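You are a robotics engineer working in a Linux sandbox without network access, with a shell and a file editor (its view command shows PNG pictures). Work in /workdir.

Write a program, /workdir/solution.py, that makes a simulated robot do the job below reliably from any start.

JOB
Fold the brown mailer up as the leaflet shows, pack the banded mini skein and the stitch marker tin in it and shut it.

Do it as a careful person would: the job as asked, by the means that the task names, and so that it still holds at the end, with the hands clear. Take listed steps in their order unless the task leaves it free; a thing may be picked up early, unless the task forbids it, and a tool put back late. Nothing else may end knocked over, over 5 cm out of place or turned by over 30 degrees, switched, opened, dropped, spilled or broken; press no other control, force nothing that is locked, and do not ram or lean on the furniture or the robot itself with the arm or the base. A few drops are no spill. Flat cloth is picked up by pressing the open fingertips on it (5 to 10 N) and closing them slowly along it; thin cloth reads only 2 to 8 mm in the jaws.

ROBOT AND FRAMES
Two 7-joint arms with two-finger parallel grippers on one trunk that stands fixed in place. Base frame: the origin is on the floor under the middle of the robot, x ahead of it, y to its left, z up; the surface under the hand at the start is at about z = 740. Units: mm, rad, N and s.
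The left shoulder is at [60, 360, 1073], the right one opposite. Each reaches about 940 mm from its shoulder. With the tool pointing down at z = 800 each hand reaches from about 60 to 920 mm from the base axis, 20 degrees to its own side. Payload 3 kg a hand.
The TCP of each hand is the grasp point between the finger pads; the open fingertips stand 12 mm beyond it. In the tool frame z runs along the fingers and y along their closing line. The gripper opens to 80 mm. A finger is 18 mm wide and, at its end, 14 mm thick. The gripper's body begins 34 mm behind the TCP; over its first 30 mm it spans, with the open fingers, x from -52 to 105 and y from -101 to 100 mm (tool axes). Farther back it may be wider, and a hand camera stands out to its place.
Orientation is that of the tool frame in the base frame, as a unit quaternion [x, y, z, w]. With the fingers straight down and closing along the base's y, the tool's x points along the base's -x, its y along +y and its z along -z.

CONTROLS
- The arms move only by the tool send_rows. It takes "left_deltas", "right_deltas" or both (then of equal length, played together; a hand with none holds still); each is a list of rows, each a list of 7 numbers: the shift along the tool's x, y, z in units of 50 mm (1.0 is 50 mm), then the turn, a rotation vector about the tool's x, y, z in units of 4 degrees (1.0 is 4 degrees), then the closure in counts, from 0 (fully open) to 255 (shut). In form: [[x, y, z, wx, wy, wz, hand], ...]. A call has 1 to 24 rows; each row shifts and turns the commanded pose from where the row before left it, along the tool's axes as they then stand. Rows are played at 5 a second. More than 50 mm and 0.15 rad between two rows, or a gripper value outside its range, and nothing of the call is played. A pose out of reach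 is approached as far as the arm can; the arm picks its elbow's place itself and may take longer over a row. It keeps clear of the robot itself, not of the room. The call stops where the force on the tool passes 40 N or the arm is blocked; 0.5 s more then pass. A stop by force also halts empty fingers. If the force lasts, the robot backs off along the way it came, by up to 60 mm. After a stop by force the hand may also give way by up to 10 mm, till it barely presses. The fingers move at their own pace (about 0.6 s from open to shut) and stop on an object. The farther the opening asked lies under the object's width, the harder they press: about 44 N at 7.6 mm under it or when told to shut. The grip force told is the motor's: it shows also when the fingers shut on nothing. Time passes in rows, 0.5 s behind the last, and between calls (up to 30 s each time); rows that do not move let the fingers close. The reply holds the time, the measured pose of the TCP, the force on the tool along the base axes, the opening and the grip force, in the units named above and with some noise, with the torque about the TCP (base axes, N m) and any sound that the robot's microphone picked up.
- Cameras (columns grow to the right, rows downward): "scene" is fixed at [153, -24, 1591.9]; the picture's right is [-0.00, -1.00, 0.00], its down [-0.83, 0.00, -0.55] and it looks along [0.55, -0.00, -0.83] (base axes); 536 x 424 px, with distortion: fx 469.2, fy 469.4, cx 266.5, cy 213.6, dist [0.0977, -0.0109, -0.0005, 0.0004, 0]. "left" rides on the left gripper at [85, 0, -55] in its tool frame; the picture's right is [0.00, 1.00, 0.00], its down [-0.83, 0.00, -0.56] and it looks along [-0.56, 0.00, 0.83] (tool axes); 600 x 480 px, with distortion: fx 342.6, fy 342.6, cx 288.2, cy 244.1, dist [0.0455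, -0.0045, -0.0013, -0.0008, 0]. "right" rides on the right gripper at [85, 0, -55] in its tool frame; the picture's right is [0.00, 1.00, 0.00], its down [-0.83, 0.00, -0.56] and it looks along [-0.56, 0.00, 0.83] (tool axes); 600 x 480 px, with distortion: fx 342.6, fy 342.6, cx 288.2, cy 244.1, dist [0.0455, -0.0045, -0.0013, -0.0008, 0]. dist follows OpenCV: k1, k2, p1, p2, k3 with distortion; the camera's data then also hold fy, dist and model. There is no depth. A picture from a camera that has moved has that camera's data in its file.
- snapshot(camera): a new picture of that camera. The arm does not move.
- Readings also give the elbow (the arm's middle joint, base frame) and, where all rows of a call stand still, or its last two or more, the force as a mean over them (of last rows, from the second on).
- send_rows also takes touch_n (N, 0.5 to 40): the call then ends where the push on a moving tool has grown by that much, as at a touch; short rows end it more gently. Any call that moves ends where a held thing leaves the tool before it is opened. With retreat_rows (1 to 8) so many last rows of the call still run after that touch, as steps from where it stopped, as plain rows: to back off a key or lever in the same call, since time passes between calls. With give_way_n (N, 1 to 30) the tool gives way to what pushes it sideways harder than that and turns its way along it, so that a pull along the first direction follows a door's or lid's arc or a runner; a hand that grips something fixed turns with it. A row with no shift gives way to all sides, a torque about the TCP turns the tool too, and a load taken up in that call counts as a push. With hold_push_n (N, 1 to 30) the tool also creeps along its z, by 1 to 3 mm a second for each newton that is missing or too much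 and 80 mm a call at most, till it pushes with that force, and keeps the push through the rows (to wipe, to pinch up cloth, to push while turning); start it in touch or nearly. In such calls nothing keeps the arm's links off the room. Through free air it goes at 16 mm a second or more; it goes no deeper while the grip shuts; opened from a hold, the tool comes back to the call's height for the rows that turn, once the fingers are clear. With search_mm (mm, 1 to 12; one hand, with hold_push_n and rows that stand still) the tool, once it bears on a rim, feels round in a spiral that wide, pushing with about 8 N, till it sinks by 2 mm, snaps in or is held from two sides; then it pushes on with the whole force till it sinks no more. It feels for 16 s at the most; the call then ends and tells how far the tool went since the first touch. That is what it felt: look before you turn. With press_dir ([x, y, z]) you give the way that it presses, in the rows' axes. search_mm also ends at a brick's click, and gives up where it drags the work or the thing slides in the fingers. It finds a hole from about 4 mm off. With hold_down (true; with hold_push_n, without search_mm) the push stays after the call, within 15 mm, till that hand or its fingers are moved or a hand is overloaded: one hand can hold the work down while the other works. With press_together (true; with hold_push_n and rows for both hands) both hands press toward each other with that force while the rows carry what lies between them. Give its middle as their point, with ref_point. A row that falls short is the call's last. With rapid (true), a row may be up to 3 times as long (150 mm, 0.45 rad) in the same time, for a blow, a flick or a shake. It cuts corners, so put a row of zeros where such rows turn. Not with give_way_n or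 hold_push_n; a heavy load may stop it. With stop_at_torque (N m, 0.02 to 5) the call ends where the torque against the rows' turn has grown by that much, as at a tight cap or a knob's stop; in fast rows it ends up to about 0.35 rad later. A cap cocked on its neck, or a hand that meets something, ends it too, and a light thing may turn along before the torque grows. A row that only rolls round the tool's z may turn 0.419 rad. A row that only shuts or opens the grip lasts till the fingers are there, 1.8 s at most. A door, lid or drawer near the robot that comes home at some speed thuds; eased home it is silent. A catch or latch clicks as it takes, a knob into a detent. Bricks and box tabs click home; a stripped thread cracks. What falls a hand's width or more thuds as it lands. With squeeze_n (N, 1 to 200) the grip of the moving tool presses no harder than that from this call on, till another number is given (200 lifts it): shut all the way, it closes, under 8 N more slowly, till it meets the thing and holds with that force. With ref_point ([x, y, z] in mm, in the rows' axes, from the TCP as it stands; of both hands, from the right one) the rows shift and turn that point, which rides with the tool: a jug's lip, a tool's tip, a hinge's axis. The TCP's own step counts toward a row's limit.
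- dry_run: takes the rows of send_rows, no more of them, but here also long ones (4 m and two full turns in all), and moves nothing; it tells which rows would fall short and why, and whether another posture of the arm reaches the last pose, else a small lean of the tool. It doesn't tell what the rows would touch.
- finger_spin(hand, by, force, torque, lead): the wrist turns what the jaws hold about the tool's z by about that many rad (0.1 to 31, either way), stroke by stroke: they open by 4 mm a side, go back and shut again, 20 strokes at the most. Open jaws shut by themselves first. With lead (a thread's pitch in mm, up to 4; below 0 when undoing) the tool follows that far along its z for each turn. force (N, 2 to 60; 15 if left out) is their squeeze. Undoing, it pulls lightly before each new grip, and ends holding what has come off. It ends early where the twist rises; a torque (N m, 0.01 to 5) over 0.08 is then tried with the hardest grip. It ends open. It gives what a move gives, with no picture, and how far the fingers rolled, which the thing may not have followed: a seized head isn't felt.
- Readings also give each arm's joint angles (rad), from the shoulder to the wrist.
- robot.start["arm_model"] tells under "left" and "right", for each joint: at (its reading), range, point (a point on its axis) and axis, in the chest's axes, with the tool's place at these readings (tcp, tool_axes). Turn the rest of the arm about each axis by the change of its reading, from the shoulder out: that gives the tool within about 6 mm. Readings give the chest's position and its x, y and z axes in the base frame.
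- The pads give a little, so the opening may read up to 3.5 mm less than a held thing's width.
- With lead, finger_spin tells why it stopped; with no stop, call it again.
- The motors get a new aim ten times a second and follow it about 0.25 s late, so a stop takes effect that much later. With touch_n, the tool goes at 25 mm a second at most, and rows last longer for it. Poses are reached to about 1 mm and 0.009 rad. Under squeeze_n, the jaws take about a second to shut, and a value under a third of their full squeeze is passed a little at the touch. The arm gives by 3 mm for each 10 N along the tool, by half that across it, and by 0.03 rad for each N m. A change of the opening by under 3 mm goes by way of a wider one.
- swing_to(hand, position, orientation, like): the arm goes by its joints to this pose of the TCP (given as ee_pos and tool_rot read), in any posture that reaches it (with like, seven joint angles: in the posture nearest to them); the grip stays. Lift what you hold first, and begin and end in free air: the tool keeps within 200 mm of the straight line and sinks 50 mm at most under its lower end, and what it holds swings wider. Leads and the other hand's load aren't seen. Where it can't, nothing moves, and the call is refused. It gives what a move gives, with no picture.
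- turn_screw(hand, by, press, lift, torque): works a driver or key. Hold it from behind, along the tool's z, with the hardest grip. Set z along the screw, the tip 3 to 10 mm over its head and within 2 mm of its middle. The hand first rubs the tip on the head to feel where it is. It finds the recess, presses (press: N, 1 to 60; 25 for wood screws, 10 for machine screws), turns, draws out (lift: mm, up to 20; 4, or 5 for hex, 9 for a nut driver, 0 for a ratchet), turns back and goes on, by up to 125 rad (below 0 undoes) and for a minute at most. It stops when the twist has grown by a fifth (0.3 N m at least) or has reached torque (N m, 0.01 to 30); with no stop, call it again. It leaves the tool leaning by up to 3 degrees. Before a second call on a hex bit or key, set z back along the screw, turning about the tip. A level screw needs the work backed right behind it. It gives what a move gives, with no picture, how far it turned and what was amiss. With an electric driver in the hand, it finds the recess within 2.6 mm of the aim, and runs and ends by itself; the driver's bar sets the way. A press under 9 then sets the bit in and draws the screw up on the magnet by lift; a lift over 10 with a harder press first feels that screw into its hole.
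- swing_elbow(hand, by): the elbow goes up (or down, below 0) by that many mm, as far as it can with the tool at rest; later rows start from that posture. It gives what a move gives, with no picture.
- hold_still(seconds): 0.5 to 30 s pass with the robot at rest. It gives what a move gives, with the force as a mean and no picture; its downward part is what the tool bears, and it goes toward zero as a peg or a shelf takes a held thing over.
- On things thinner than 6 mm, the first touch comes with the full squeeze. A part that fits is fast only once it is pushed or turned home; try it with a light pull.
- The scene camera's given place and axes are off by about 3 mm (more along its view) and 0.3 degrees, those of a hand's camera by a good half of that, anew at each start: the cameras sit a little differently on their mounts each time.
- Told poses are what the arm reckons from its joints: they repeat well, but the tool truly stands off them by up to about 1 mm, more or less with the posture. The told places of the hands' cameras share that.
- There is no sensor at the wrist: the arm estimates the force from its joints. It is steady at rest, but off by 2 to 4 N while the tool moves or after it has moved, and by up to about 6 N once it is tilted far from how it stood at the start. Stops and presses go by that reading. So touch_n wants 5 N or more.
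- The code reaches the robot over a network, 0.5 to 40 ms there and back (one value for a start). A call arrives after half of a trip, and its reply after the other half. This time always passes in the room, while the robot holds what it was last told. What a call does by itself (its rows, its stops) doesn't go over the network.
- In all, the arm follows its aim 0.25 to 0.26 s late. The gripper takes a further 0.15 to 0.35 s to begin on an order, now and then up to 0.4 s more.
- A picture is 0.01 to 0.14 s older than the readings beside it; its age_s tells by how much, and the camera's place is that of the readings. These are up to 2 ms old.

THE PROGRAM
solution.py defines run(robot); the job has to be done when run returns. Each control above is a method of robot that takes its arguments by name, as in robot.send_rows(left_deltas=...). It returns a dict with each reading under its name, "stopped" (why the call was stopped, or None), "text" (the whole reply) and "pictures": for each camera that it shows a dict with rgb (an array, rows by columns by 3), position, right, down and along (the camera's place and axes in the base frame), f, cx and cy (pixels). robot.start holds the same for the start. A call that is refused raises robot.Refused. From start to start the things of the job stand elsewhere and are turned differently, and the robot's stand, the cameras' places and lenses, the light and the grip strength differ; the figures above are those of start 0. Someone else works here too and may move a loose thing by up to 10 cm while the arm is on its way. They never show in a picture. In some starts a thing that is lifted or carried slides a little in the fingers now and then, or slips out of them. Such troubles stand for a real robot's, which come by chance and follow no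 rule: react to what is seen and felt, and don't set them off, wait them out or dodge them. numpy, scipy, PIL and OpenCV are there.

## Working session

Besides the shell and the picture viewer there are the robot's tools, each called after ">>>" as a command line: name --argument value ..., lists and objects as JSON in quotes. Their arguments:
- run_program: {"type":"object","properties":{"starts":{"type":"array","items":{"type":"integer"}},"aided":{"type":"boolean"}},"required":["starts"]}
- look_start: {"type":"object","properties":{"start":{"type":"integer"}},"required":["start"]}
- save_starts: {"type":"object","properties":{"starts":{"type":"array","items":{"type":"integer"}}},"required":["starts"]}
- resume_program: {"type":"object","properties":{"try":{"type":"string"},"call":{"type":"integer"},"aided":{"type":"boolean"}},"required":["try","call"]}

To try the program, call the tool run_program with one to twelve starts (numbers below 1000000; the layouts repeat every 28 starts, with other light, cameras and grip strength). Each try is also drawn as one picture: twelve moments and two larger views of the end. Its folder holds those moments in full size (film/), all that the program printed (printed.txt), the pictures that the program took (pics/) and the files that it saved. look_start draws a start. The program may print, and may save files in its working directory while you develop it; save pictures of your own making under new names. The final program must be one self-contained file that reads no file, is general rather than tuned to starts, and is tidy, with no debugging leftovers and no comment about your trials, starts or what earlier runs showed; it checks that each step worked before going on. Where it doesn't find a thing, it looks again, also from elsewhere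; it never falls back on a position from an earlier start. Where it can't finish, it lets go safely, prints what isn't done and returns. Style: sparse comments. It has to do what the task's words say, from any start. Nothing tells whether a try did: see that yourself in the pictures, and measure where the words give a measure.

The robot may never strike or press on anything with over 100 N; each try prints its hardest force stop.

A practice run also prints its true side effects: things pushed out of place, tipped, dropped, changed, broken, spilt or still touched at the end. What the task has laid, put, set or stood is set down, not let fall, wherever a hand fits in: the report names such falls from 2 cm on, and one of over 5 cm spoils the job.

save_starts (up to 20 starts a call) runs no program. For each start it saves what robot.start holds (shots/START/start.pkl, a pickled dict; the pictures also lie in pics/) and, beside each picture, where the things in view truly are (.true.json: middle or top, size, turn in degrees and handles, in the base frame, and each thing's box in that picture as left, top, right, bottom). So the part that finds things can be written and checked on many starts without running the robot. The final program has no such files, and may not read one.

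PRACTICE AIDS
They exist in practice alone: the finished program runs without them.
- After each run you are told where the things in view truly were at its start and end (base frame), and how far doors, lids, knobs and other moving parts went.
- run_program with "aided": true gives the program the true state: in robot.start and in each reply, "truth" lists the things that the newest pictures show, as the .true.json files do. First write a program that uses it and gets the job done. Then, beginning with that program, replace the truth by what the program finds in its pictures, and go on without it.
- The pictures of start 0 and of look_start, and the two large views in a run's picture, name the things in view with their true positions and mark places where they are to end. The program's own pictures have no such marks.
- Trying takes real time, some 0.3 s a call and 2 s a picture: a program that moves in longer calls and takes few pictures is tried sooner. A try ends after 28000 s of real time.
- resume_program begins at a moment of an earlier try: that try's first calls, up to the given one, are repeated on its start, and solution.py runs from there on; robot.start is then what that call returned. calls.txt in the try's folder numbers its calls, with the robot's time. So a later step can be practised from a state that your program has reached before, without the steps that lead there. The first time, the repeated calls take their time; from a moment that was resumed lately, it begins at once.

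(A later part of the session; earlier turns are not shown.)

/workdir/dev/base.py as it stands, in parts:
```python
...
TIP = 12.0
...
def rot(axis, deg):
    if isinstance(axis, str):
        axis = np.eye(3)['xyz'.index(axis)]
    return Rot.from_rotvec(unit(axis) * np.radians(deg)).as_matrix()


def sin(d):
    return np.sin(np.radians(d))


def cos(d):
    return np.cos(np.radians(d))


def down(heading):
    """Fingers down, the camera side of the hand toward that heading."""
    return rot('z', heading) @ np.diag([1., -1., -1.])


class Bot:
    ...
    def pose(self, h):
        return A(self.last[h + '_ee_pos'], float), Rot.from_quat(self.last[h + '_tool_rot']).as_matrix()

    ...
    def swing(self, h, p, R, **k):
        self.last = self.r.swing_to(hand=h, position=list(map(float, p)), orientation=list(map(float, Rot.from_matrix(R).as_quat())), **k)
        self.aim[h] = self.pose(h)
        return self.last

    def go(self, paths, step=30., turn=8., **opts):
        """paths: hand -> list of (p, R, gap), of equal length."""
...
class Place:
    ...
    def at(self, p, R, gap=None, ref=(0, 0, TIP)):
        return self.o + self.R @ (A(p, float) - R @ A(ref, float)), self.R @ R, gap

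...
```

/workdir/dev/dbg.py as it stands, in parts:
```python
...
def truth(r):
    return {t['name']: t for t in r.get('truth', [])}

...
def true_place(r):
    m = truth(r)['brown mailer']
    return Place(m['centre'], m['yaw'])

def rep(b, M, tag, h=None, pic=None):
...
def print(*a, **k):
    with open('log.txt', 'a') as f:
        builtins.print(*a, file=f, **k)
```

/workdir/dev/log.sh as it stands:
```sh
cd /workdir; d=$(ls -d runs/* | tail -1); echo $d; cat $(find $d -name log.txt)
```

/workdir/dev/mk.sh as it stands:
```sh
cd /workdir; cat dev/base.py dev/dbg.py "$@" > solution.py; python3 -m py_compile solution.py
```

View /workdir/runs/014_start3/film.png

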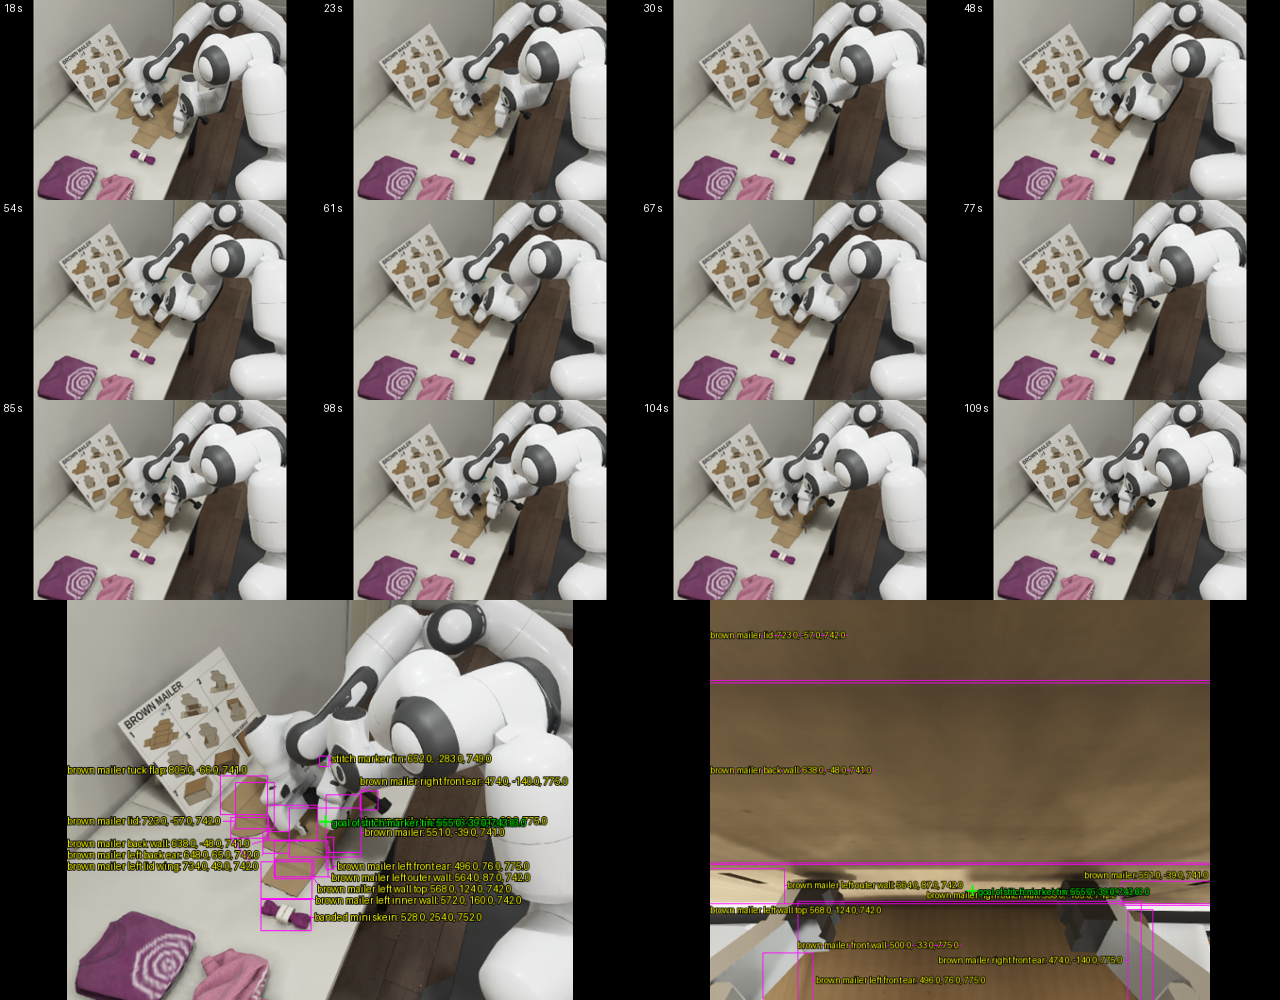

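```bash
cd /workdir; cat runs/014_start3/calls.txt | tail -18 | tr '\n' ';'
```

```text
23 67.1 s hold_still;24 69.0 s send_rows;25 70.4 s send_rows;26 71.5 s send_rows;27 77.0 s hold_still;28 78.2 s send_rows;29 79.7 s send_rows;30 85.2 s hold_still;31 86.5 s send_rows;32 88.5 s send_rows;33 90.0 s send_rows;34 92.0 s send_rows;35 97.5 s hold_still;36 99.0 s send_rows;37 101.6 s send_rows;38 103.5 s send_rows;39 106.7 s send_rows;40 108.8 s send_rows;
```

```bash
cd /workdir; cat > dev/e1.py <<'E'

def F(b, n='front wall'):
    return truth(b.last)['brown mailer ' + n]['now']

def odd(r):
    return [l for l in r['text'].split('\n') if not l.startswith(('left_', 'right_', 'chest', 'time', 'left joints', 'right joints'))]

def run(robot):
    b = Bot(robot)
    M = true_place(robot.start)
    X = -26
    RL, ref, gap = down(-90), (-9, 0, TIP), 0
    def inside(a, dz=0):
        return M.at([X, -54 - 55 * cos(a) + 1.5 * sin(a), 55 * sin(a) + 1.5 + 1.5 * cos(a) + dz], rot('x', 12) @ RL, gap, (9, 0, TIP))
    b.go({'left': [M.at([X, -85, 80], RL, gap, ref)]})
    r = robot.dry_run(left_deltas=[[-.1, 0, 0, 0, 0, 0, 255]] * 20); print(r.keys(), r['text'])
    b.go({'left': [M.at([X, -25, 80], RL, gap, ref)]}, step=5); print(b.last.keys(), odd(b.last)); rep(b, M, 'near')
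    b.aim['left'] = b.pose('left')
    b.go({'left': [M.at([X, -85, 80], RL, gap, ref), inside(106, 25), inside(106)]}); print(odd(b.last)); rep(b, M, 'in', 'left')
    for a, t in [(80, 5), (70, 5), (60, 0), (60, 5), (45, 0), (30, 0)]:
        b.go({'left': [inside(k) for k in range(90, a - 1, -5)]})
        if t: b.last = robot.hold_still(seconds=t)
        s = F(b)
        b.go({'left': [inside(k) for k in range(a, 106, 10)]})
        print('back', a, t, s, 'rel', F(b))
    b.go({'left': [M.at([X, -85, 180], RL, gap, ref)], 'right': [M.at([100, 50, 180], down(90))]})
    for hl, hr in [(180, 0), (-90, -90), (180, -90), (0, 0)]:
        try:
            b.swing('left', *M.at([-200, -50, 180], down(hl))[:2]); b.swing('right', *M.at([100, -50, 180], down(hr))[:2])
        except robot.Refused as e:
            print(e); continue
        b.go({'left': [M.at([50, -50, 180], down(hl))]}, step=11); print(hl, hr, odd(b.last)); rep(b, M, 'near')
        b.aim['left'] = b.pose('left')
        b.go({'left': [M.at([-200, -50, 180], down(hl))]})
E
sh dev/mk.sh dev/e1.py
```

```text
(no output)
```

>>> resume_program --try "runs/014_start3" --call 24 --aided true

```text
start 3: the program ran to its end; ended at 164 s after 36 calls; force stops 2, the hardest at 52 N; side effects: none; picture: runs/015_start3/film.png
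truly, at the start (base frame, mm): brown mailer middle [547.0, -39.0, 741.0], turned -96.0 degrees; banded mini skein middle [528.0, 254.0, 752.0], turned 178.0 degrees; brown mailer inside top [551.0, -39.0, 743.0], turned -96.0 degrees; stitch marker tin middle [652.0, -283.0, 749.0], turned 158.0 degrees; brown mailer right wall top middle [530.0, -202.0, 741.0], turned to 0.0 degrees (shut 90.0, open 0.0); brown mailer right outer wall middle [534.0, -165.0, 741.0], turned to -0.0 degrees (shut 90.0, open 0.0); brown mailer right inner wall middle [526.0, -238.0, 741.0], turned to 0.0 degrees (shut 90.0, open 0.0); brown mailer right front ear middle [449.0, -143.0, 741.0], turned to -0.0 degrees (shut 90.0, open 0.0); brown mailer right back ear middle [621.0, -161.0, 741.0], turned to 0.0 degrees (shut 90.0, open 0.0); brown mailer front wall middle [460.0, -30.0, 741.0], turned to 0.0 degrees (shut 90.0, open 0.0); brown mailer back wall middle [634.0, -48.0, 741.0], turned to -0.0 degrees (shut 90.0, open 0.0); brown mailer right lid wing middle [708.0, -163.0, 741.0], turned to 0.0 degrees (shut 90.0, open 0.0); brown mailer left wall top middle [564.0, 124.0, 741.0], turned to 0.0 degrees (shut 90.0, open 0.0); brown mailer left inner wall middle [567.0, 160.0, 741.0], turned to 0.0 degrees (shut 90.0, open 0.0); brown mailer left outer wall middle [560.0, 88.0, 741.0], turned to -0.0 degrees (shut 90.0, open 0.0); brown mailer left front ear middle [473.0, 83.0, 741.0], turned to -0.0 degrees (shut 90.0, open 0.0)
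truly, at the end (base frame, mm): brown mailer middle [548.0, -39.0, 742.0], turned -96.0 degrees; banded mini skein middle [528.0, 254.0, 752.0], turned 178.0 degrees; brown mailer inside top [552.0, -39.0, 743.0], turned -96.0 degrees; brown mailer right front ear middle [464.0, -144.0, 768.0], turned to -12.0 degrees (shut 90.0, open 0.0); brown mailer left front ear middle [487.0, 81.0, 768.0], turned to -12.0 degrees (shut 90.0, open 0.0); brown mailer front wall middle [480.0, -32.0, 771.0], turned to 63.3 degrees (shut 90.0, open 0.0); brown mailer left inner wall middle [569.0, 160.0, 742.0], turned to -0.0 degrees (shut 90.0, open 0.0); brown mailer right outer wall middle [535.0, -165.0, 742.0], turned to 0.4 degrees (shut 90.0, open 0.0); brown mailer left wall top middle [565.0, 124.0, 742.0], turned to -0.0 degrees (shut 90.0, open 0.0); brown mailer right wall top middle [531.0, -202.0, 742.0], turned to -0.0 degrees (shut 90.0, open 0.0); brown mailer left outer wall middle [561.0, 87.0, 742.0], turned to 0.4 degrees (shut 90.0, open 0.0); brown mailer right inner wall middle [528.0, -238.0, 742.0], turned to -0.0 degrees (shut 90.0, open 0.0); brown mailer right back ear middle [622.0, -161.0, 742.0], turned to 0.0 degrees (shut 90.0, open 0.0); brown mailer left back ear middle [645.0, 66.0, 742.0], turned to 0.0 degrees (shut 90.0, open 0.0); brown mailer back wall middle [635.0, -48.0, 742.0], turned to 0.1 degrees (shut 90.0, open 0.0); brown mailer right lid wing middle [710.0, -163.0, 742.0], turned to 0.0 degrees (shut 90.0, open 0.0)
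truly, parts that move: brown mailer right wall top turns from 90 (shut) to 0 (open) degrees: 0 at the start, 0 to 0 on the way, -0 at the end; brown mailer right outer wall turns from 90 (shut) to 0 (open) degrees: -0 at the start, -0 to 0.5 on the way, 0.4 at the end; brown mailer right inner wall turns from 90 (shut) to 0 (open) degrees: 0 at the start, 0 to 0 on the way, -0 at the end; brown mailer right front ear turns from 90 (shut) to 0 (open) degrees: -0 at the start, -70.6 to -0 on the way, -12 at the end; brown mailer right back ear turns from 90 (shut) to 0 (open) degrees: 0 at the start, 0 to 0 on the way, 0 at the end; brown mailer front wall turns from 90 (shut) to 0 (open) degrees: 0 at the start, 0 to 158.8 on the way, 63.3 at the end; brown mailer back wall turns from 90 (shut) to 0 (open) degrees: -0 at the start, -0 to 4.4 on the way, 0.1 at the end; brown mailer right lid wing turns from 90 (shut) to 0 (open) degrees: 0 at the start, 0 to 0 on the way, 0 at the end
```

```bash
cd /workdir; sh dev/log.sh | cut -c1-900
```

```text
runs/015_start3
dict_keys(['stopped', 'text', 'left hand would fall short', 'truth', 'pictures']) left hand would fall short: row 8, 9, 10, 11, 12, 13, 14, 15, 16, 17, 18, 19, 20 (row 8: the arm would meet the other arm; short by 5.0 mm and 0.0 rad; no clear posture reaches the last pose from here; it does with the tool turned by [-0.052, -0.524, 0.0] rad about the base axes)
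dict_keys(['stopped', 'text', 'time', 'left_ee_pos', 'left_tool_rot', 'left_wrist_force', 'left_moment', 'left_width', 'left_gripper_force', 'left_joint angles', 'left_elbow', 'left hand out of reach, approached as far as the arm can', 'right_ee_pos', 'right_tool_rot', 'right_wrist_force', 'right_still pressing with', 'right_moment', 'right_width', 'right_gripper_force', 'right_joint angles', 'right_elbow', "left joints allow a turn about the tool's z of", 'chest position', 'chest axes', 'truth', 'pictures']) ['left hand out of reach, approached as far as the arm can: row 8 (row 8: the arm would meet the other arm; short by 5.0 mm and 0.0 rad)']
72 near  l tip [-25.7 -59.2  80.7] err [  0.3 -25.1   0.7] F [-0.5  1.   0.3] w 0.0 r tip [-10.   30.3   7.8] err [0. 0. 0.] F [ 2.8  4.2 17. ] w 80.0 | F=94 lfe=-39 rfe=-39 | box [551 -39 741] yaw -96.0 tilt 0 
[]
74 in  l tip [-25.5 -28.6  56.5] err [ 0.4 -0.1  0.6] F [0.4 0.9 1.8] w 0.0 | F=94 lfe=-39 rfe=-39 | box [551 -39 741] yaw -96.0 tilt 0 
back 80 5 79.5 rel 80.4
back 70 5 67.8 rel 80.3
back 60 0 58.2 rel 78.0
back 60 5 58.0 rel 78.0
back 45 0 47.7 rel 74.7
back 30 0 31.8 rel 62.8
180 0 ['left hand out of reach, approached as far as the arm can: row 20 (row 20: the arm would meet the other arm; short by 11.0 mm and 0.0 rad)']
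127 near  l tip [  2.2 -48.7 178.4] err [-48.    1.3  -1.6] F [-15.3   0.4   0. ] w 0.0 r tip [105.3 -49.1 178.7] err [ 5.5  0.6 -1.5] F [16.3 -0.2 -1.2] w 80.0 | F=63 lfe=-12 rfe=-12 | box [548 -39 742] yaw -96.0 tilt 0 
-90 -90 ['stops so far: 1, the hardest at 50 N', 'stopped in row 14 (left hand): the force on the tool passed its limit at 50 N (the readings are from after the stop) (hand on the other arm); the commanded pose is now the measured one']
138 near  l tip [-75.6 -45.2 177.3] err [0. 0. 0.] F [-0.8 -0.1 -0.6] w 0.0 r tip [114.7 -46.5 178.2] err [15.9  3.5 -2.1] F [ 1.3 -0.6  1.5] w 80.0 | F=63 lfe=-12 rfe=-12 | box [548 -39 742] yaw -96.0 tilt 0 stopped in row 14 (left hand): the force on the tool passed its limit at 50 N (the readings are from after the
180 -90 ['stops so far: 2, the hardest at 52 N', 'stopped in row 18 (right hand): the force on the tool passed its limit at 52 N (the readings are from after the stop) (hand on the other arm); the commanded pose is now the measured one']
150 near  l tip [-31.5 -45.8 177.1] err [0. 0. 0.] F [ 1.4  1.2 -1.2] w 0.0 r tip [114.9 -47.8 175.8] err [16.   2.4 -4.6] F [ 1.7  0.9 -1.6] w 80.0 | F=63 lfe=-12 rfe=-12 | box [548 -39 742] yaw -96.0 tilt 0 stopped in row 18 (right hand): the force on the tool passed its limit at 52 N (the readings are from after th
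0 0 ['left hand out of reach, approached as far as the arm can: row 14 (row 14: the arm would meet the other arm; short by 11.0 mm and 0.0 rad)', 'stops so far: 2, the hardest at 52 N']
163 near  l tip [-59.2 -49.4 180. ] err [-109.3    0.5    0. ] F [-3.3 -1.   0.7] w 0.0 r tip [101.6 -50.4 179.7] err [ 1.9 -0.2  0. ] F [ 4.5 -0.3 -0.3] w 80.0 | F=63 lfe=-12 rfe=-12 | box [548 -39 742] yaw -96.0 tilt 0 
```

```bash
cd /workdir
cat > dev/base.py <<'E'
import numpy as np
import cv2
from scipy.spatial.transform import Rotation as Rot

A = np.array
UP = A([0., 0., 1.])
HANDS = ('left', 'right')
SIDE = {'left': -1, 'right': 1}
OTHER = {'left': 'right', 'right': 'left'}
TIP = 12.0


class Trouble(Exception):
    pass


def unit(v):
    v = A(v, float)
    return v / np.linalg.norm(v)


def rot(axis, deg):
    return Rot.from_euler(axis, deg, degrees=True).as_matrix()


def sin(deg):
    return np.sin(np.radians(deg))


def cos(deg):
    return np.cos(np.radians(deg))


def wrap(deg):
    return (deg + 180) % 360 - 180


def down(heading, lean=0):
    """Fingers down, camera toward the heading; the wrist leans toward the camera's side."""
    return rot('z', heading) @ rot('y', lean) @ np.diag([1., -1., -1.])


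class Place:
    """A frame on the table; with side = -1 its x axis is mirrored."""

    def __init__(self, origin, yaw, side=1):
        self.o, self.yaw, self.side = A(origin, float), yaw, side
        self.R = rot('z', yaw) @ np.diag([side, 1., 1.])

    def of(self, hand):
        return Place(self.o, self.yaw, SIDE[hand])

    def at(self, p, R, gap=None, ref=(0, 0, TIP)):
        """The hand pose that puts the tool point ref at p."""
        tcp = self.o + self.R @ (A(p, float) - R @ A(ref, float))
        return tcp, self.R @ R @ np.diag([1., self.side, 1.]), gap

    def world(self, p):
        return self.o + A(p, float) @ self.R.T

    def local(self, P):
        return (A(P, float) - self.o) @ self.R


class Arms:
    def __init__(self, robot):
        self.robot = robot
        self.last = robot.start
        self.gap = {h: float(robot.start[h + '_width']) for h in HANDS}
        self.aim = {h: self.pose(h) for h in HANDS}

    def pose(self, h):
        return A(self.last[h + '_ee_pos'], float), Rot.from_quat(self.last[h + '_tool_rot']).as_matrix()

    def point(self, h, ref=(0, 0, TIP)):
        p, R = self.pose(h)
        return p + R @ A(ref, float)

    def force(self, h):
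        return A(self.last.get(h + '_mean force', self.last[h + '_wrist_force']), float)

    def width(self, h):
        return self.last[h + '_width']

    def wait(self, seconds):
        self.last = self.robot.hold_still(seconds=seconds)

    def move(self, h, *poses, **opts):
        return self.play({h: poses}, **opts)

    def shift(self, h, by, gap=None, **opts):
        p, R = self.aim[h]
        return self.move(h, (p + by, R, gap), **opts)

    def jaws(self, h, gap, **opts):
        self.move(h, *[(*self.aim[h], gap)] * 2, **opts)
        return self.width(h)

    def play(self, paths, step=40., turn=8.4, **opts):
        """Moves the hands through their lists of (position, rotation, gap); tells whether a touch ended it."""
        rows = self.subdivide(paths, step, turn)
        for i in range(0, len(rows), 24):
            part, before = rows[i:i + 24], dict(self.aim)
            deltas = {h + '_deltas': [self.row(h, *r[h]) for r in part] for h in paths}
            self.last = self.robot.send_rows(**deltas, **opts)
            why = self.last['stopped']
            short = [v for k, v in self.last.items() if 'out of reach' in k]
            if why and not short and 'as much as was asked' in why:
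                for h in paths:
                    self.aim[h] = self.nearest(h, [before[h]] + [r[h][:2] for r in part])
                return True
            if why or short:
                for h in HANDS if why else paths:
                    self.aim[h] = self.pose(h)
                raise Trouble(why or 'out of reach: %s' % short[0])
        return False

    def subdivide(self, paths, step, turn):
        now = {h: (*self.aim[h], self.gap[h]) for h in paths}
        rows = []
        for goals in zip(*paths.values()):
            legs = {h: (p - now[h][0], Rot.from_matrix(now[h][1].T @ R).as_rotvec(), now[h][2] if g is None else g)
                    for h, (p, R, g) in zip(paths, goals)}
            size = max(max(np.linalg.norm(d) / step, np.degrees(np.linalg.norm(w)) / turn) for d, w, _ in legs.values())
            n = max(1, int(np.ceil(size - 1e-6)))
            rows += [{h: (now[h][0] + d * k / n, now[h][1] @ Rot.from_rotvec(w * k / n).as_matrix(), g)
                      for h, (d, w, g) in legs.items()} for k in range(1, n + 1)]
            now = rows[-1]
        return rows

    def row(self, h, p, R, gap):
        p0, R0 = self.aim[h]
        self.aim[h], self.gap[h] = (p, R), gap
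        turn = np.degrees(Rot.from_matrix(R0.T @ R).as_rotvec())
        return [*map(float, R0.T @ (p - p0) / 50), *map(float, turn / 4), int(np.clip(round(255 - gap * 255 / 80), 0, 255))]

    def nearest(self, h, line):
        here, spots = self.pose(h)[0], []
        for (a, _), (b, R) in zip(line, line[1:]):
            t = np.clip((here - a) @ (b - a) / max((b - a) @ (b - a), 1e-9), 0, 1)
            spots.append((a + t * (b - a), R))
        return min(spots, key=lambda s: np.linalg.norm(s[0] - here))
E
cat > dev/dbg.py <<'E'

import builtins, traceback, pickle
np.set_printoptions(precision=1, suppress=True, linewidth=200)
SHORT = {'front wall': 'F', 'back wall': 'B', 'lid': 'lid', 'tuck flap': 'tuck', 'left front ear': 'lfe', 'left back ear': 'lbe', 'right front ear': 'rfe', 'right back ear': 'rbe', 'left outer wall': 'lo', 'left wall top': 'lt', 'left inner wall': 'li', 'right outer wall': 'ro', 'right wall top': 'rt', 'right inner wall': 'ri', 'left lid wing': 'lw', 'right lid wing': 'rw'}

def print(*a, f='log.txt', **k):
    with open(f, 'a') as fh:
        builtins.print(*a, file=fh, **k)

def truth(r):
    return {t['name']: t for t in r.get('truth', [])}

def angles(r):
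    T = truth(r)
    s = ' '.join('%s=%.0f' % (v, T['brown mailer ' + k]['now']) for k, v in SHORT.items() if 'brown mailer ' + k in T and abs(T['brown mailer ' + k]['now']) > 1)
    m = T.get('brown mailer')
    return s + (' | %d %d %d y%d t%d' % (*m['centre'], m['yaw'], m['tilt']) if m else '')

def true_place(r):
    m = truth(r)['brown mailer']
    return Place([*m['centre'][:2], 740], m['yaw'])

class Spy:
    def __init__(self, robot):
        self._r = robot; self.start = robot.start; self.Refused = robot.Refused; self.n = 0; self.M = None
    def __getattr__(self, name):
        def call(**k):
            r = getattr(self._r, name)(**k)
            if name == 'dry_run': return r
            self.n += 1
            st = [f for f in traceback.extract_stack()[:-1] if f.name not in ('play', 'move', 'shift', 'jaws', 'wait')][-1]
            M = self.M() if self.M else true_place(r) if 'brown mailer' in truth(r) else Place([0, 0, 740], 0)
            s = ''
            for h in HANDS:
                if h + '_deltas' in k:
                    p = A(r[h + '_ee_pos']) + Rot.from_quat(r[h + '_tool_rot']).as_matrix()[:, 2] * TIP
                    s += ' %s(%.0f %.0f %.1f)F(%.0f %.0f %.0f)w%.1f' % (h[0], *M.local(p), *(A(r[h + '_wrist_force']) @ M.R), r[h + '_width'])
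            odd = [l[:130] for l in r['text'].split('\n') if not l.startswith(('left_', 'right_', 'chest', 'time', 'left joints', 'right joints', 'stops so')) and name != 'snapshot']
            odd = ['touch' if 'as much as' in l else l for l in odd]
            print('%d %.0fs %s%s %s %s' % (self.n, r.get('time', 0), st.name if name != 'snapshot' else 'pic', s, angles(r), ' '.join(odd)))
            with open('trace.pkl', 'ab') as fh:
                pickle.dump((self.n, name, {a: b for a, b in r.items() if a != 'pictures'}), fh)
            return r
        return call
E
cat > dev/fold.py <<'E'

FRONT, BACK, LID, TUCK = -54., 54., 121., 225.5
BLOCK_SIDE, CAMERA_SIDE = (-9, 0, TIP), (9, 0, TIP)


class Folder:
    def __init__(self, arms):
        self.a = arms

    def press(self, h, M, xy, R, depth=4.5):
        a = self.a
        z = 3 + 9 * abs(R[2, 0])
        a.move(h, M.at([*xy, z + 8], R, 80))
        if not a.move(h, M.at([*xy, z - 7], R), step=2, touch_n=6):
            raise Trouble('no touch')
        a.shift(h, -UP * depth, step=1.5)

    def lift_edge(self, h, M, hinge, out, length, R, face):
        a = self.a
        hinge, out = A([*hinge, 0.]), A([*out, 0.])

        def at(r, angle=0, dz=0):
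            return M.at(hinge + out * r * cos(angle) + UP * (r * sin(angle) + dz), R, 0, face)
        a.move(h, at(length + 7, 0, 40), at(length + 7, 0, 7))
        a.move(h, at(length + 7, 0, -5), step=1.5, touch_n=6)
        z = M.local(a.point(h, face))[2] + .1
        r = length - 5.5
        a.move(h, *[at(r + d, 0, z) for d in (10, 8, 7, 6, 5, 4, 3, 2, 1, 0, 0)],
               *[at(r, t, z) for t in (1, 3, 6, 10, 15, 20, 26, 33, 40, 47, 54, 60)])
        a.move(h, at(length + 8, 55), at(length + 12, 25), at(length + 8, 0, 4))

    def start_front(self, M):
        a = self.a
        R = down(90, 30)
        a.move('left', M.at([-120, -160, 150], down(270), 0))
        a.move('right', M.at([100, 60, 200], down(0)), M.at([-10, 30, 80], R, 80))
        self.press('right', M, (-10, 30), R)
        self.lift_edge('left', M, (-26, FRONT), (0, -1), 67.5, down(270), BLOCK_SIDE)
        a.move('left', M.at([-26, -140, 80], down(270)))
        a.move('right', M.at([-10, 30, 40], R), M.at([60, 170, 100], down(0)), M.at([40, 280, 70], down(270), 0))

    def raise_back(self, M):
        a = self.a
        R = down(270, 30)
        a.move('left', M.at([0, -42, 80], R, 80))
        self.press('left', M, (0, -42), R)
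        self.lift_edge('right', M, (30, TUCK), (0, 1), 58.5, down(270), CAMERA_SIDE)

    def pull_back(self, M):
        a = self.a
        G = down(0)
        a.move('right', M.at([30, 300, 70], down(270)), M.at([40, 265, 80], G, 36), M.at([40, 265, 16], G))
        a.move('right', *[M.at([40, TUCK + 60 * cos(t) - 18, 60 * sin(t) - 13], G) for t in (30, 40, 50, 60, 72)], step=10)
        a.jaws('right', 0, squeeze_n=15)
        path = []
        for back in range(0, 96, 5):
            lid = back + min(28, 8 + back)
            path.append(M.at([40, BACK + 67 * cos(back) + 104.5 * cos(lid), 44 + 67 * sin(back) + 104.5 * sin(lid)], G))
        a.move('right', *path[:8])
        a.move('right', *path[8:])
        a.wait(5)
        a.move('right', *path[:10:-1])
        a.jaws('right', 50)
        a.shift('right', UP * 40)

    def overfold(self, h, M, out, x, start, top=160):
        a = self.a
        heading = 90 * out

        def at(t):
            R = down(heading, np.interp(t, [100, 150], [35, 22]))
            r = np.interp(t, [60, 90], [67, 57])
            return M.at([x, out * (54 + r * cos(t) + 1.5 * sin(t)), 57 * sin(t) + 1.5 - 1.5 * cos(t)], R, 0, BLOCK_SIDE)
        a.move(h, *[at(t) for t in range(start, 91, 10)], step=15)
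        a.move(h, *[at(t) for t in range(100, 131, 10)])
        a.move(h, *[at(t) for t in range(136, top + 1, 2)])
        a.wait(6)
        a.move(h, *[at(t) for t in range(150, 59, -10)])

    def fold_back(self, M):
        a = self.a
        a.move('right', M.at([60, 200, 260], down(0), 0), M.at([30, 225, 240], down(90)), M.at([30, 215, 120], down(90, 10)), M.at([30, 155, 50], down(90, 35)))
        self.overfold('right', M, 1, 30, 60)
        a.move('right', M.at([60, 170, 70], down(90, 20)), M.at([240, 150, 120], down(45)), M.at([200, 0, 80], down(0, 10), 80))

    def fold_front(self, M):
        a = self.a
        self.press('right', M, (200, 0), down(0, 10))
        a.move('left', M.at([0, -42, 60], down(270, 30)), M.at([-26, -135, 70], down(270), 0), M.at([-26, -135, 8], down(270)))
        a.move('left', *[M.at([-26, FRONT - 69 * cos(t), 67 * sin(t) - 14], down(270, max(0, t - 35)), 0, BLOCK_SIDE) for t in (20, 30, 40, 50, 60)], step=10)
        self.overfold('left', M, -1, -26, 70)
        a.move('left', M.at([-26, -130, 100], down(270)))

    def fold_ears(self, h, M):
        a = self.a
        M = M.of(h)
        R = down(180, -70)
        a.move(h, M.at([180, -120, 130], rot('y', 35) @ down(240), 0), M.at([180, -112, 80], R))
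        for s in (-1, 1):
            a.move(h, M.at([165, s * 112, 42], R, 0))
            a.move(h, *[M.at([x, s * y, 42], R) for x, y in ((114, 112), (114, 55), (108, 35), (98, 22), (84, 18))], step=15)
            a.move(h, M.at([150, s * 18, 42], R))
        a.move(h, M.at([140, 0, 40], R, 36))
        R = down(180, -67)
        a.move(h, M.at([60, 0, 36], R), step=12)
        a.jaws(h, 68)
        a.wait(6)
        a.jaws(h, 36)
        a.move(h, M.at([140, 0, 40], R), step=20)
E
cat > dev/e1.py <<'E'

def run(robot):
    robot = Spy(robot)
    a = Arms(robot); f = Folder(a)
    P = lambda: true_place(a.last)
    try:
        M = P()
        a.move('left', M.at([-150, -50, 330], down(270)))
        a.move('right', M.at([150, -50, 330], down(270)))
        robot.snapshot(camera='left'); r = robot.snapshot(camera='right')
        print([k for k in SHORT if 'brown mailer ' + k not in truth(r)])
        f.start_front(P())
        f.raise_back(P())
        f.pull_back(P())
        f.fold_back(P())
        f.fold_front(P())
        f.fold_ears('left', P())
    except Trouble as e:
        print('TROUBLE', e)
E
sh dev/mk.sh dev/fold.py dev/e1.py
```

```text
(no output)
```

>>> run_program --starts '[27]' --aided true

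```text
start 27: the program ran to its end; ended at 47 s after 24 calls; force stops 1, the hardest at 40 N; side effects: none; picture: runs/016_start27/film.png
truly, at the start (base frame, mm): brown mailer middle [535.0, -109.0, 741.0], turned -112.0 degrees; banded mini skein middle [793.0, 150.0, 752.0], turned 133.0 degrees; brown mailer inside top [539.0, -111.0, 743.0], turned -112.0 degrees; stitch marker tin middle [324.0, -184.0, 749.0], turned -124.0 degrees; brown mailer right inner wall middle [461.0, -295.0, 741.0], turned to 0.0 degrees (shut 90.0, open 0.0); brown mailer right wall top middle [475.0, -261.0, 741.0], turned to 0.0 degrees (shut 90.0, open 0.0); brown mailer right outer wall middle [488.0, -227.0, 741.0], turned to -0.0 degrees (shut 90.0, open 0.0); brown mailer right front ear middle [413.0, -183.0, 741.0], turned to -0.0 degrees (shut 90.0, open 0.0); brown mailer right back ear middle [573.0, -247.0, 741.0], turned to 0.0 degrees (shut 90.0, open 0.0); brown mailer left inner wall middle [609.0, 77.0, 741.0], turned to 0.0 degrees (shut 90.0, open 0.0); brown mailer left wall top middle [596.0, 43.0, 741.0], turned to 0.0 degrees (shut 90.0, open 0.0); brown mailer front wall middle [454.0, -77.0, 741.0], turned to 0.0 degrees (shut 90.0, open 0.0); brown mailer right lid wing middle [657.0, -272.0, 741.0], turned to 0.0 degrees (shut 90.0, open 0.0); brown mailer left outer wall middle [582.0, 9.0, 741.0], turned to -0.0 degrees (shut 90.0, open 0.0); brown mailer back wall middle [617.0, -141.0, 741.0], turned to -0.0 degrees (shut 90.0, open 0.0); brown mailer left front ear middle [497.0, 29.0, 741.0], turned to -0.0 degrees (shut 90.0, open 0.0)
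truly, at the end (base frame, mm): brown mailer middle [541.0, -111.0, 742.0], turned -112.0 degrees; banded mini skein middle [793.0, 150.0, 752.0], turned 133.0 degrees; brown mailer inside top [545.0, -113.0, 743.0], turned -112.0 degrees; stitch marker tin middle [324.0, -184.0, 749.0], turned -124.0 degrees; brown mailer front wall middle [460.0, -79.0, 742.0], turned to 0.1 degrees (shut 90.0, open 0.0); brown mailer tuck flap middle [778.0, -207.0, 741.0], turned to 0.0 degrees (shut 90.0, open 0.0); brown mailer lid middle [702.0, -176.0, 742.0], turned to 0.0 degrees (shut 90.0, open 0.0); brown mailer right front ear middle [419.0, -185.0, 742.0], turned to 0.0 degrees (shut 90.0, open 0.0); brown mailer right lid wing middle [662.0, -275.0, 742.0], turned to 0.0 degrees (shut 90.0, open 0.0); brown mailer left front ear middle [504.0, 26.0, 742.0], turned to 0.0 degrees (shut 90.0, open 0.0); brown mailer right outer wall middle [494.0, -229.0, 742.0], turned to 0.0 degrees (shut 90.0, open 0.0); brown mailer left outer wall middle [589.0, 6.0, 742.0], turned to 0.0 degrees (shut 90.0, open 0.0); brown mailer back wall middle [622.0, -144.0, 742.0], turned to -0.0 degrees (shut 90.0, open 0.0); mailer leaflet middle [905.0, -322.0, 873.0], turned -134.0 degrees; brown mailer right wall top middle [480.0, -263.0, 742.0], turned to 0.0 degrees (shut 90.0, open 0.0); brown mailer left wall top middle [602.0, 41.0, 742.0], turned to -0.0 degrees (shut 90.0, open 0.0)
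truly, parts that move: brown mailer right inner wall turns from 90 (shut) to 0 (open) degrees: 0 at the start, 0 to 0 on the way, 0 at the end; brown mailer right wall top turns from 90 (shut) to 0 (open) degrees: 0 at the start, 0 to 0 on the way, 0 at the end; brown mailer right outer wall turns from 90 (shut) to 0 (open) degrees: -0 at the start, -0 to -0 on the way, 0 at the end; brown mailer right front ear turns from 90 (shut) to 0 (open) degrees: -0 at the start, -0 to -0 on the way, 0 at the end; brown mailer right back ear turns from 90 (shut) to 0 (open) degrees: 0 at the start, 0 to 0 on the way, 0 at the end; brown mailer left inner wall turns from 90 (shut) to 0 (open) degrees: 0 at the start, 0 to 0 on the way, 0 at the end; brown mailer left wall top turns from 90 (shut) to 0 (open) degrees: 0 at the start, 0 to 0 on the way, -0 at the end; brown mailer front wall turns from 90 (shut) to 0 (open) degrees: 0 at the start, 0 to 0.1 on the way, 0.1 at the end
```

```bash
cd /workdir; sh dev/log.sh
```

```text
runs/016_start27
1 2s run l(-150 -50 330.2)F(-1 -0 -0)w80.1  | 535 -109 741 y-112 t0 
2 3s run r(150 -50 330.3)F(2 1 -1)w80.1  | 535 -109 741 y-112 t0 
3 0s pic  | 535 -109 741 y-112 t0 
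4 0s pic  | 535 -109 741 y-112 t0 
['lid', 'tuck flap', 'left lid wing', 'right lid wing']
5 5s start_front l(-121 -160 150.1)F(1 1 -1)w0.0  | 535 -109 741 y-112 t0 
6 10s start_front r(-10 29 80.7)F(1 -0 -0)w80.1  | 535 -109 741 y-112 t0 
7 11s press r(-10 29 16.2)F(1 -1 -0)w80.1  | 535 -109 741 y-112 t0 
8 13s press r(-10 30 7.4)F(-0 -0 1)w80.1  | 535 -109 741 y-112 t0 touch
9 14s press r(-10 30 7.2)F(3 -3 12)w80.1  | 535 -109 741 y-112 t0 
10 15s lift_edge l(-26 -139 8.1)F(0 -0 1)w0.0  | 535 -109 741 y-112 t0 
11 17s lift_edge l(-25 -139 -0.1)F(0 -0 1)w0.0  | 535 -109 741 y-112 t0 touch
12 22s lift_edge l(-25 -99 53.5)F(0 -1 0)w0.0  | 539 -110 741 y-112 t0 
13 24s lift_edge l(-24 -143 4.6)F(-0 0 0)w0.0  | 539 -110 741 y-112 t0 
14 25s start_front l(-26 -145 79.7)F(1 0 -2)w0.0  | 539 -110 741 y-112 t0 
15 30s start_front r(40 277 73.4)F(1 -0 1)w0.0  | 539 -110 741 y-112 t0 
16 31s raise_back l(0 -43 81.0)F(-0 -1 -1)w80.1  | 539 -110 741 y-112 t0 
17 32s press l(1 -43 15.4)F(-1 0 0)w80.1  | 539 -110 741 y-112 t0 
18 34s press l(1 -43 7.2)F(-1 -0 1)w80.1  | 539 -110 742 y-112 t0 touch
19 35s press l(1 -43 7.0)F(-3 -2 9)w80.1  | 539 -110 741 y-112 t0 
20 36s lift_edge r(30 301 11.4)F(-1 0 2)w0.0  | 539 -110 741 y-112 t0 
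21 37s lift_edge r(30 300 9.6)F(0 -0 -1)w0.0  | 539 -110 742 y-112 t0 touch
22 42s lift_edge r(30 260 57.5)F(-0 1 -1)w0.0  | 540 -110 742 y-112 t0 
23 44s lift_edge r(29 299 6.3)F(-1 -0 5)w0.0  | 540 -111 742 y-112 t0 
24 47s pull_back r(39 264 29.5)F(-2 -0 -1)w36.1  | 541 -111 742 y-112 t0 stopped in row 15 (right hand): the force on the tool passed its limit at 40 N (the readings are from after the stop); the command
TROUBLE stopped in row 15 (right hand): the force on the tool passed its limit at 40 N (the readings are from after the stop); the commanded pose is now the measured one
```

```bash
cd /workdir; ls; wc -l dev/*
```

```text
__pycache__
dev
pics
runs
shots
solution.py
start0
t0.py
t1.py
  142 dev/base.py
   44 dev/dbg.py
   19 dev/e1.py
  109 dev/fold.py
   11 dev/geo.py
    1 dev/log.sh
    1 dev/mk.sh
   10 dev/mont.py
   10 dev/vis0.py
  347 total
```

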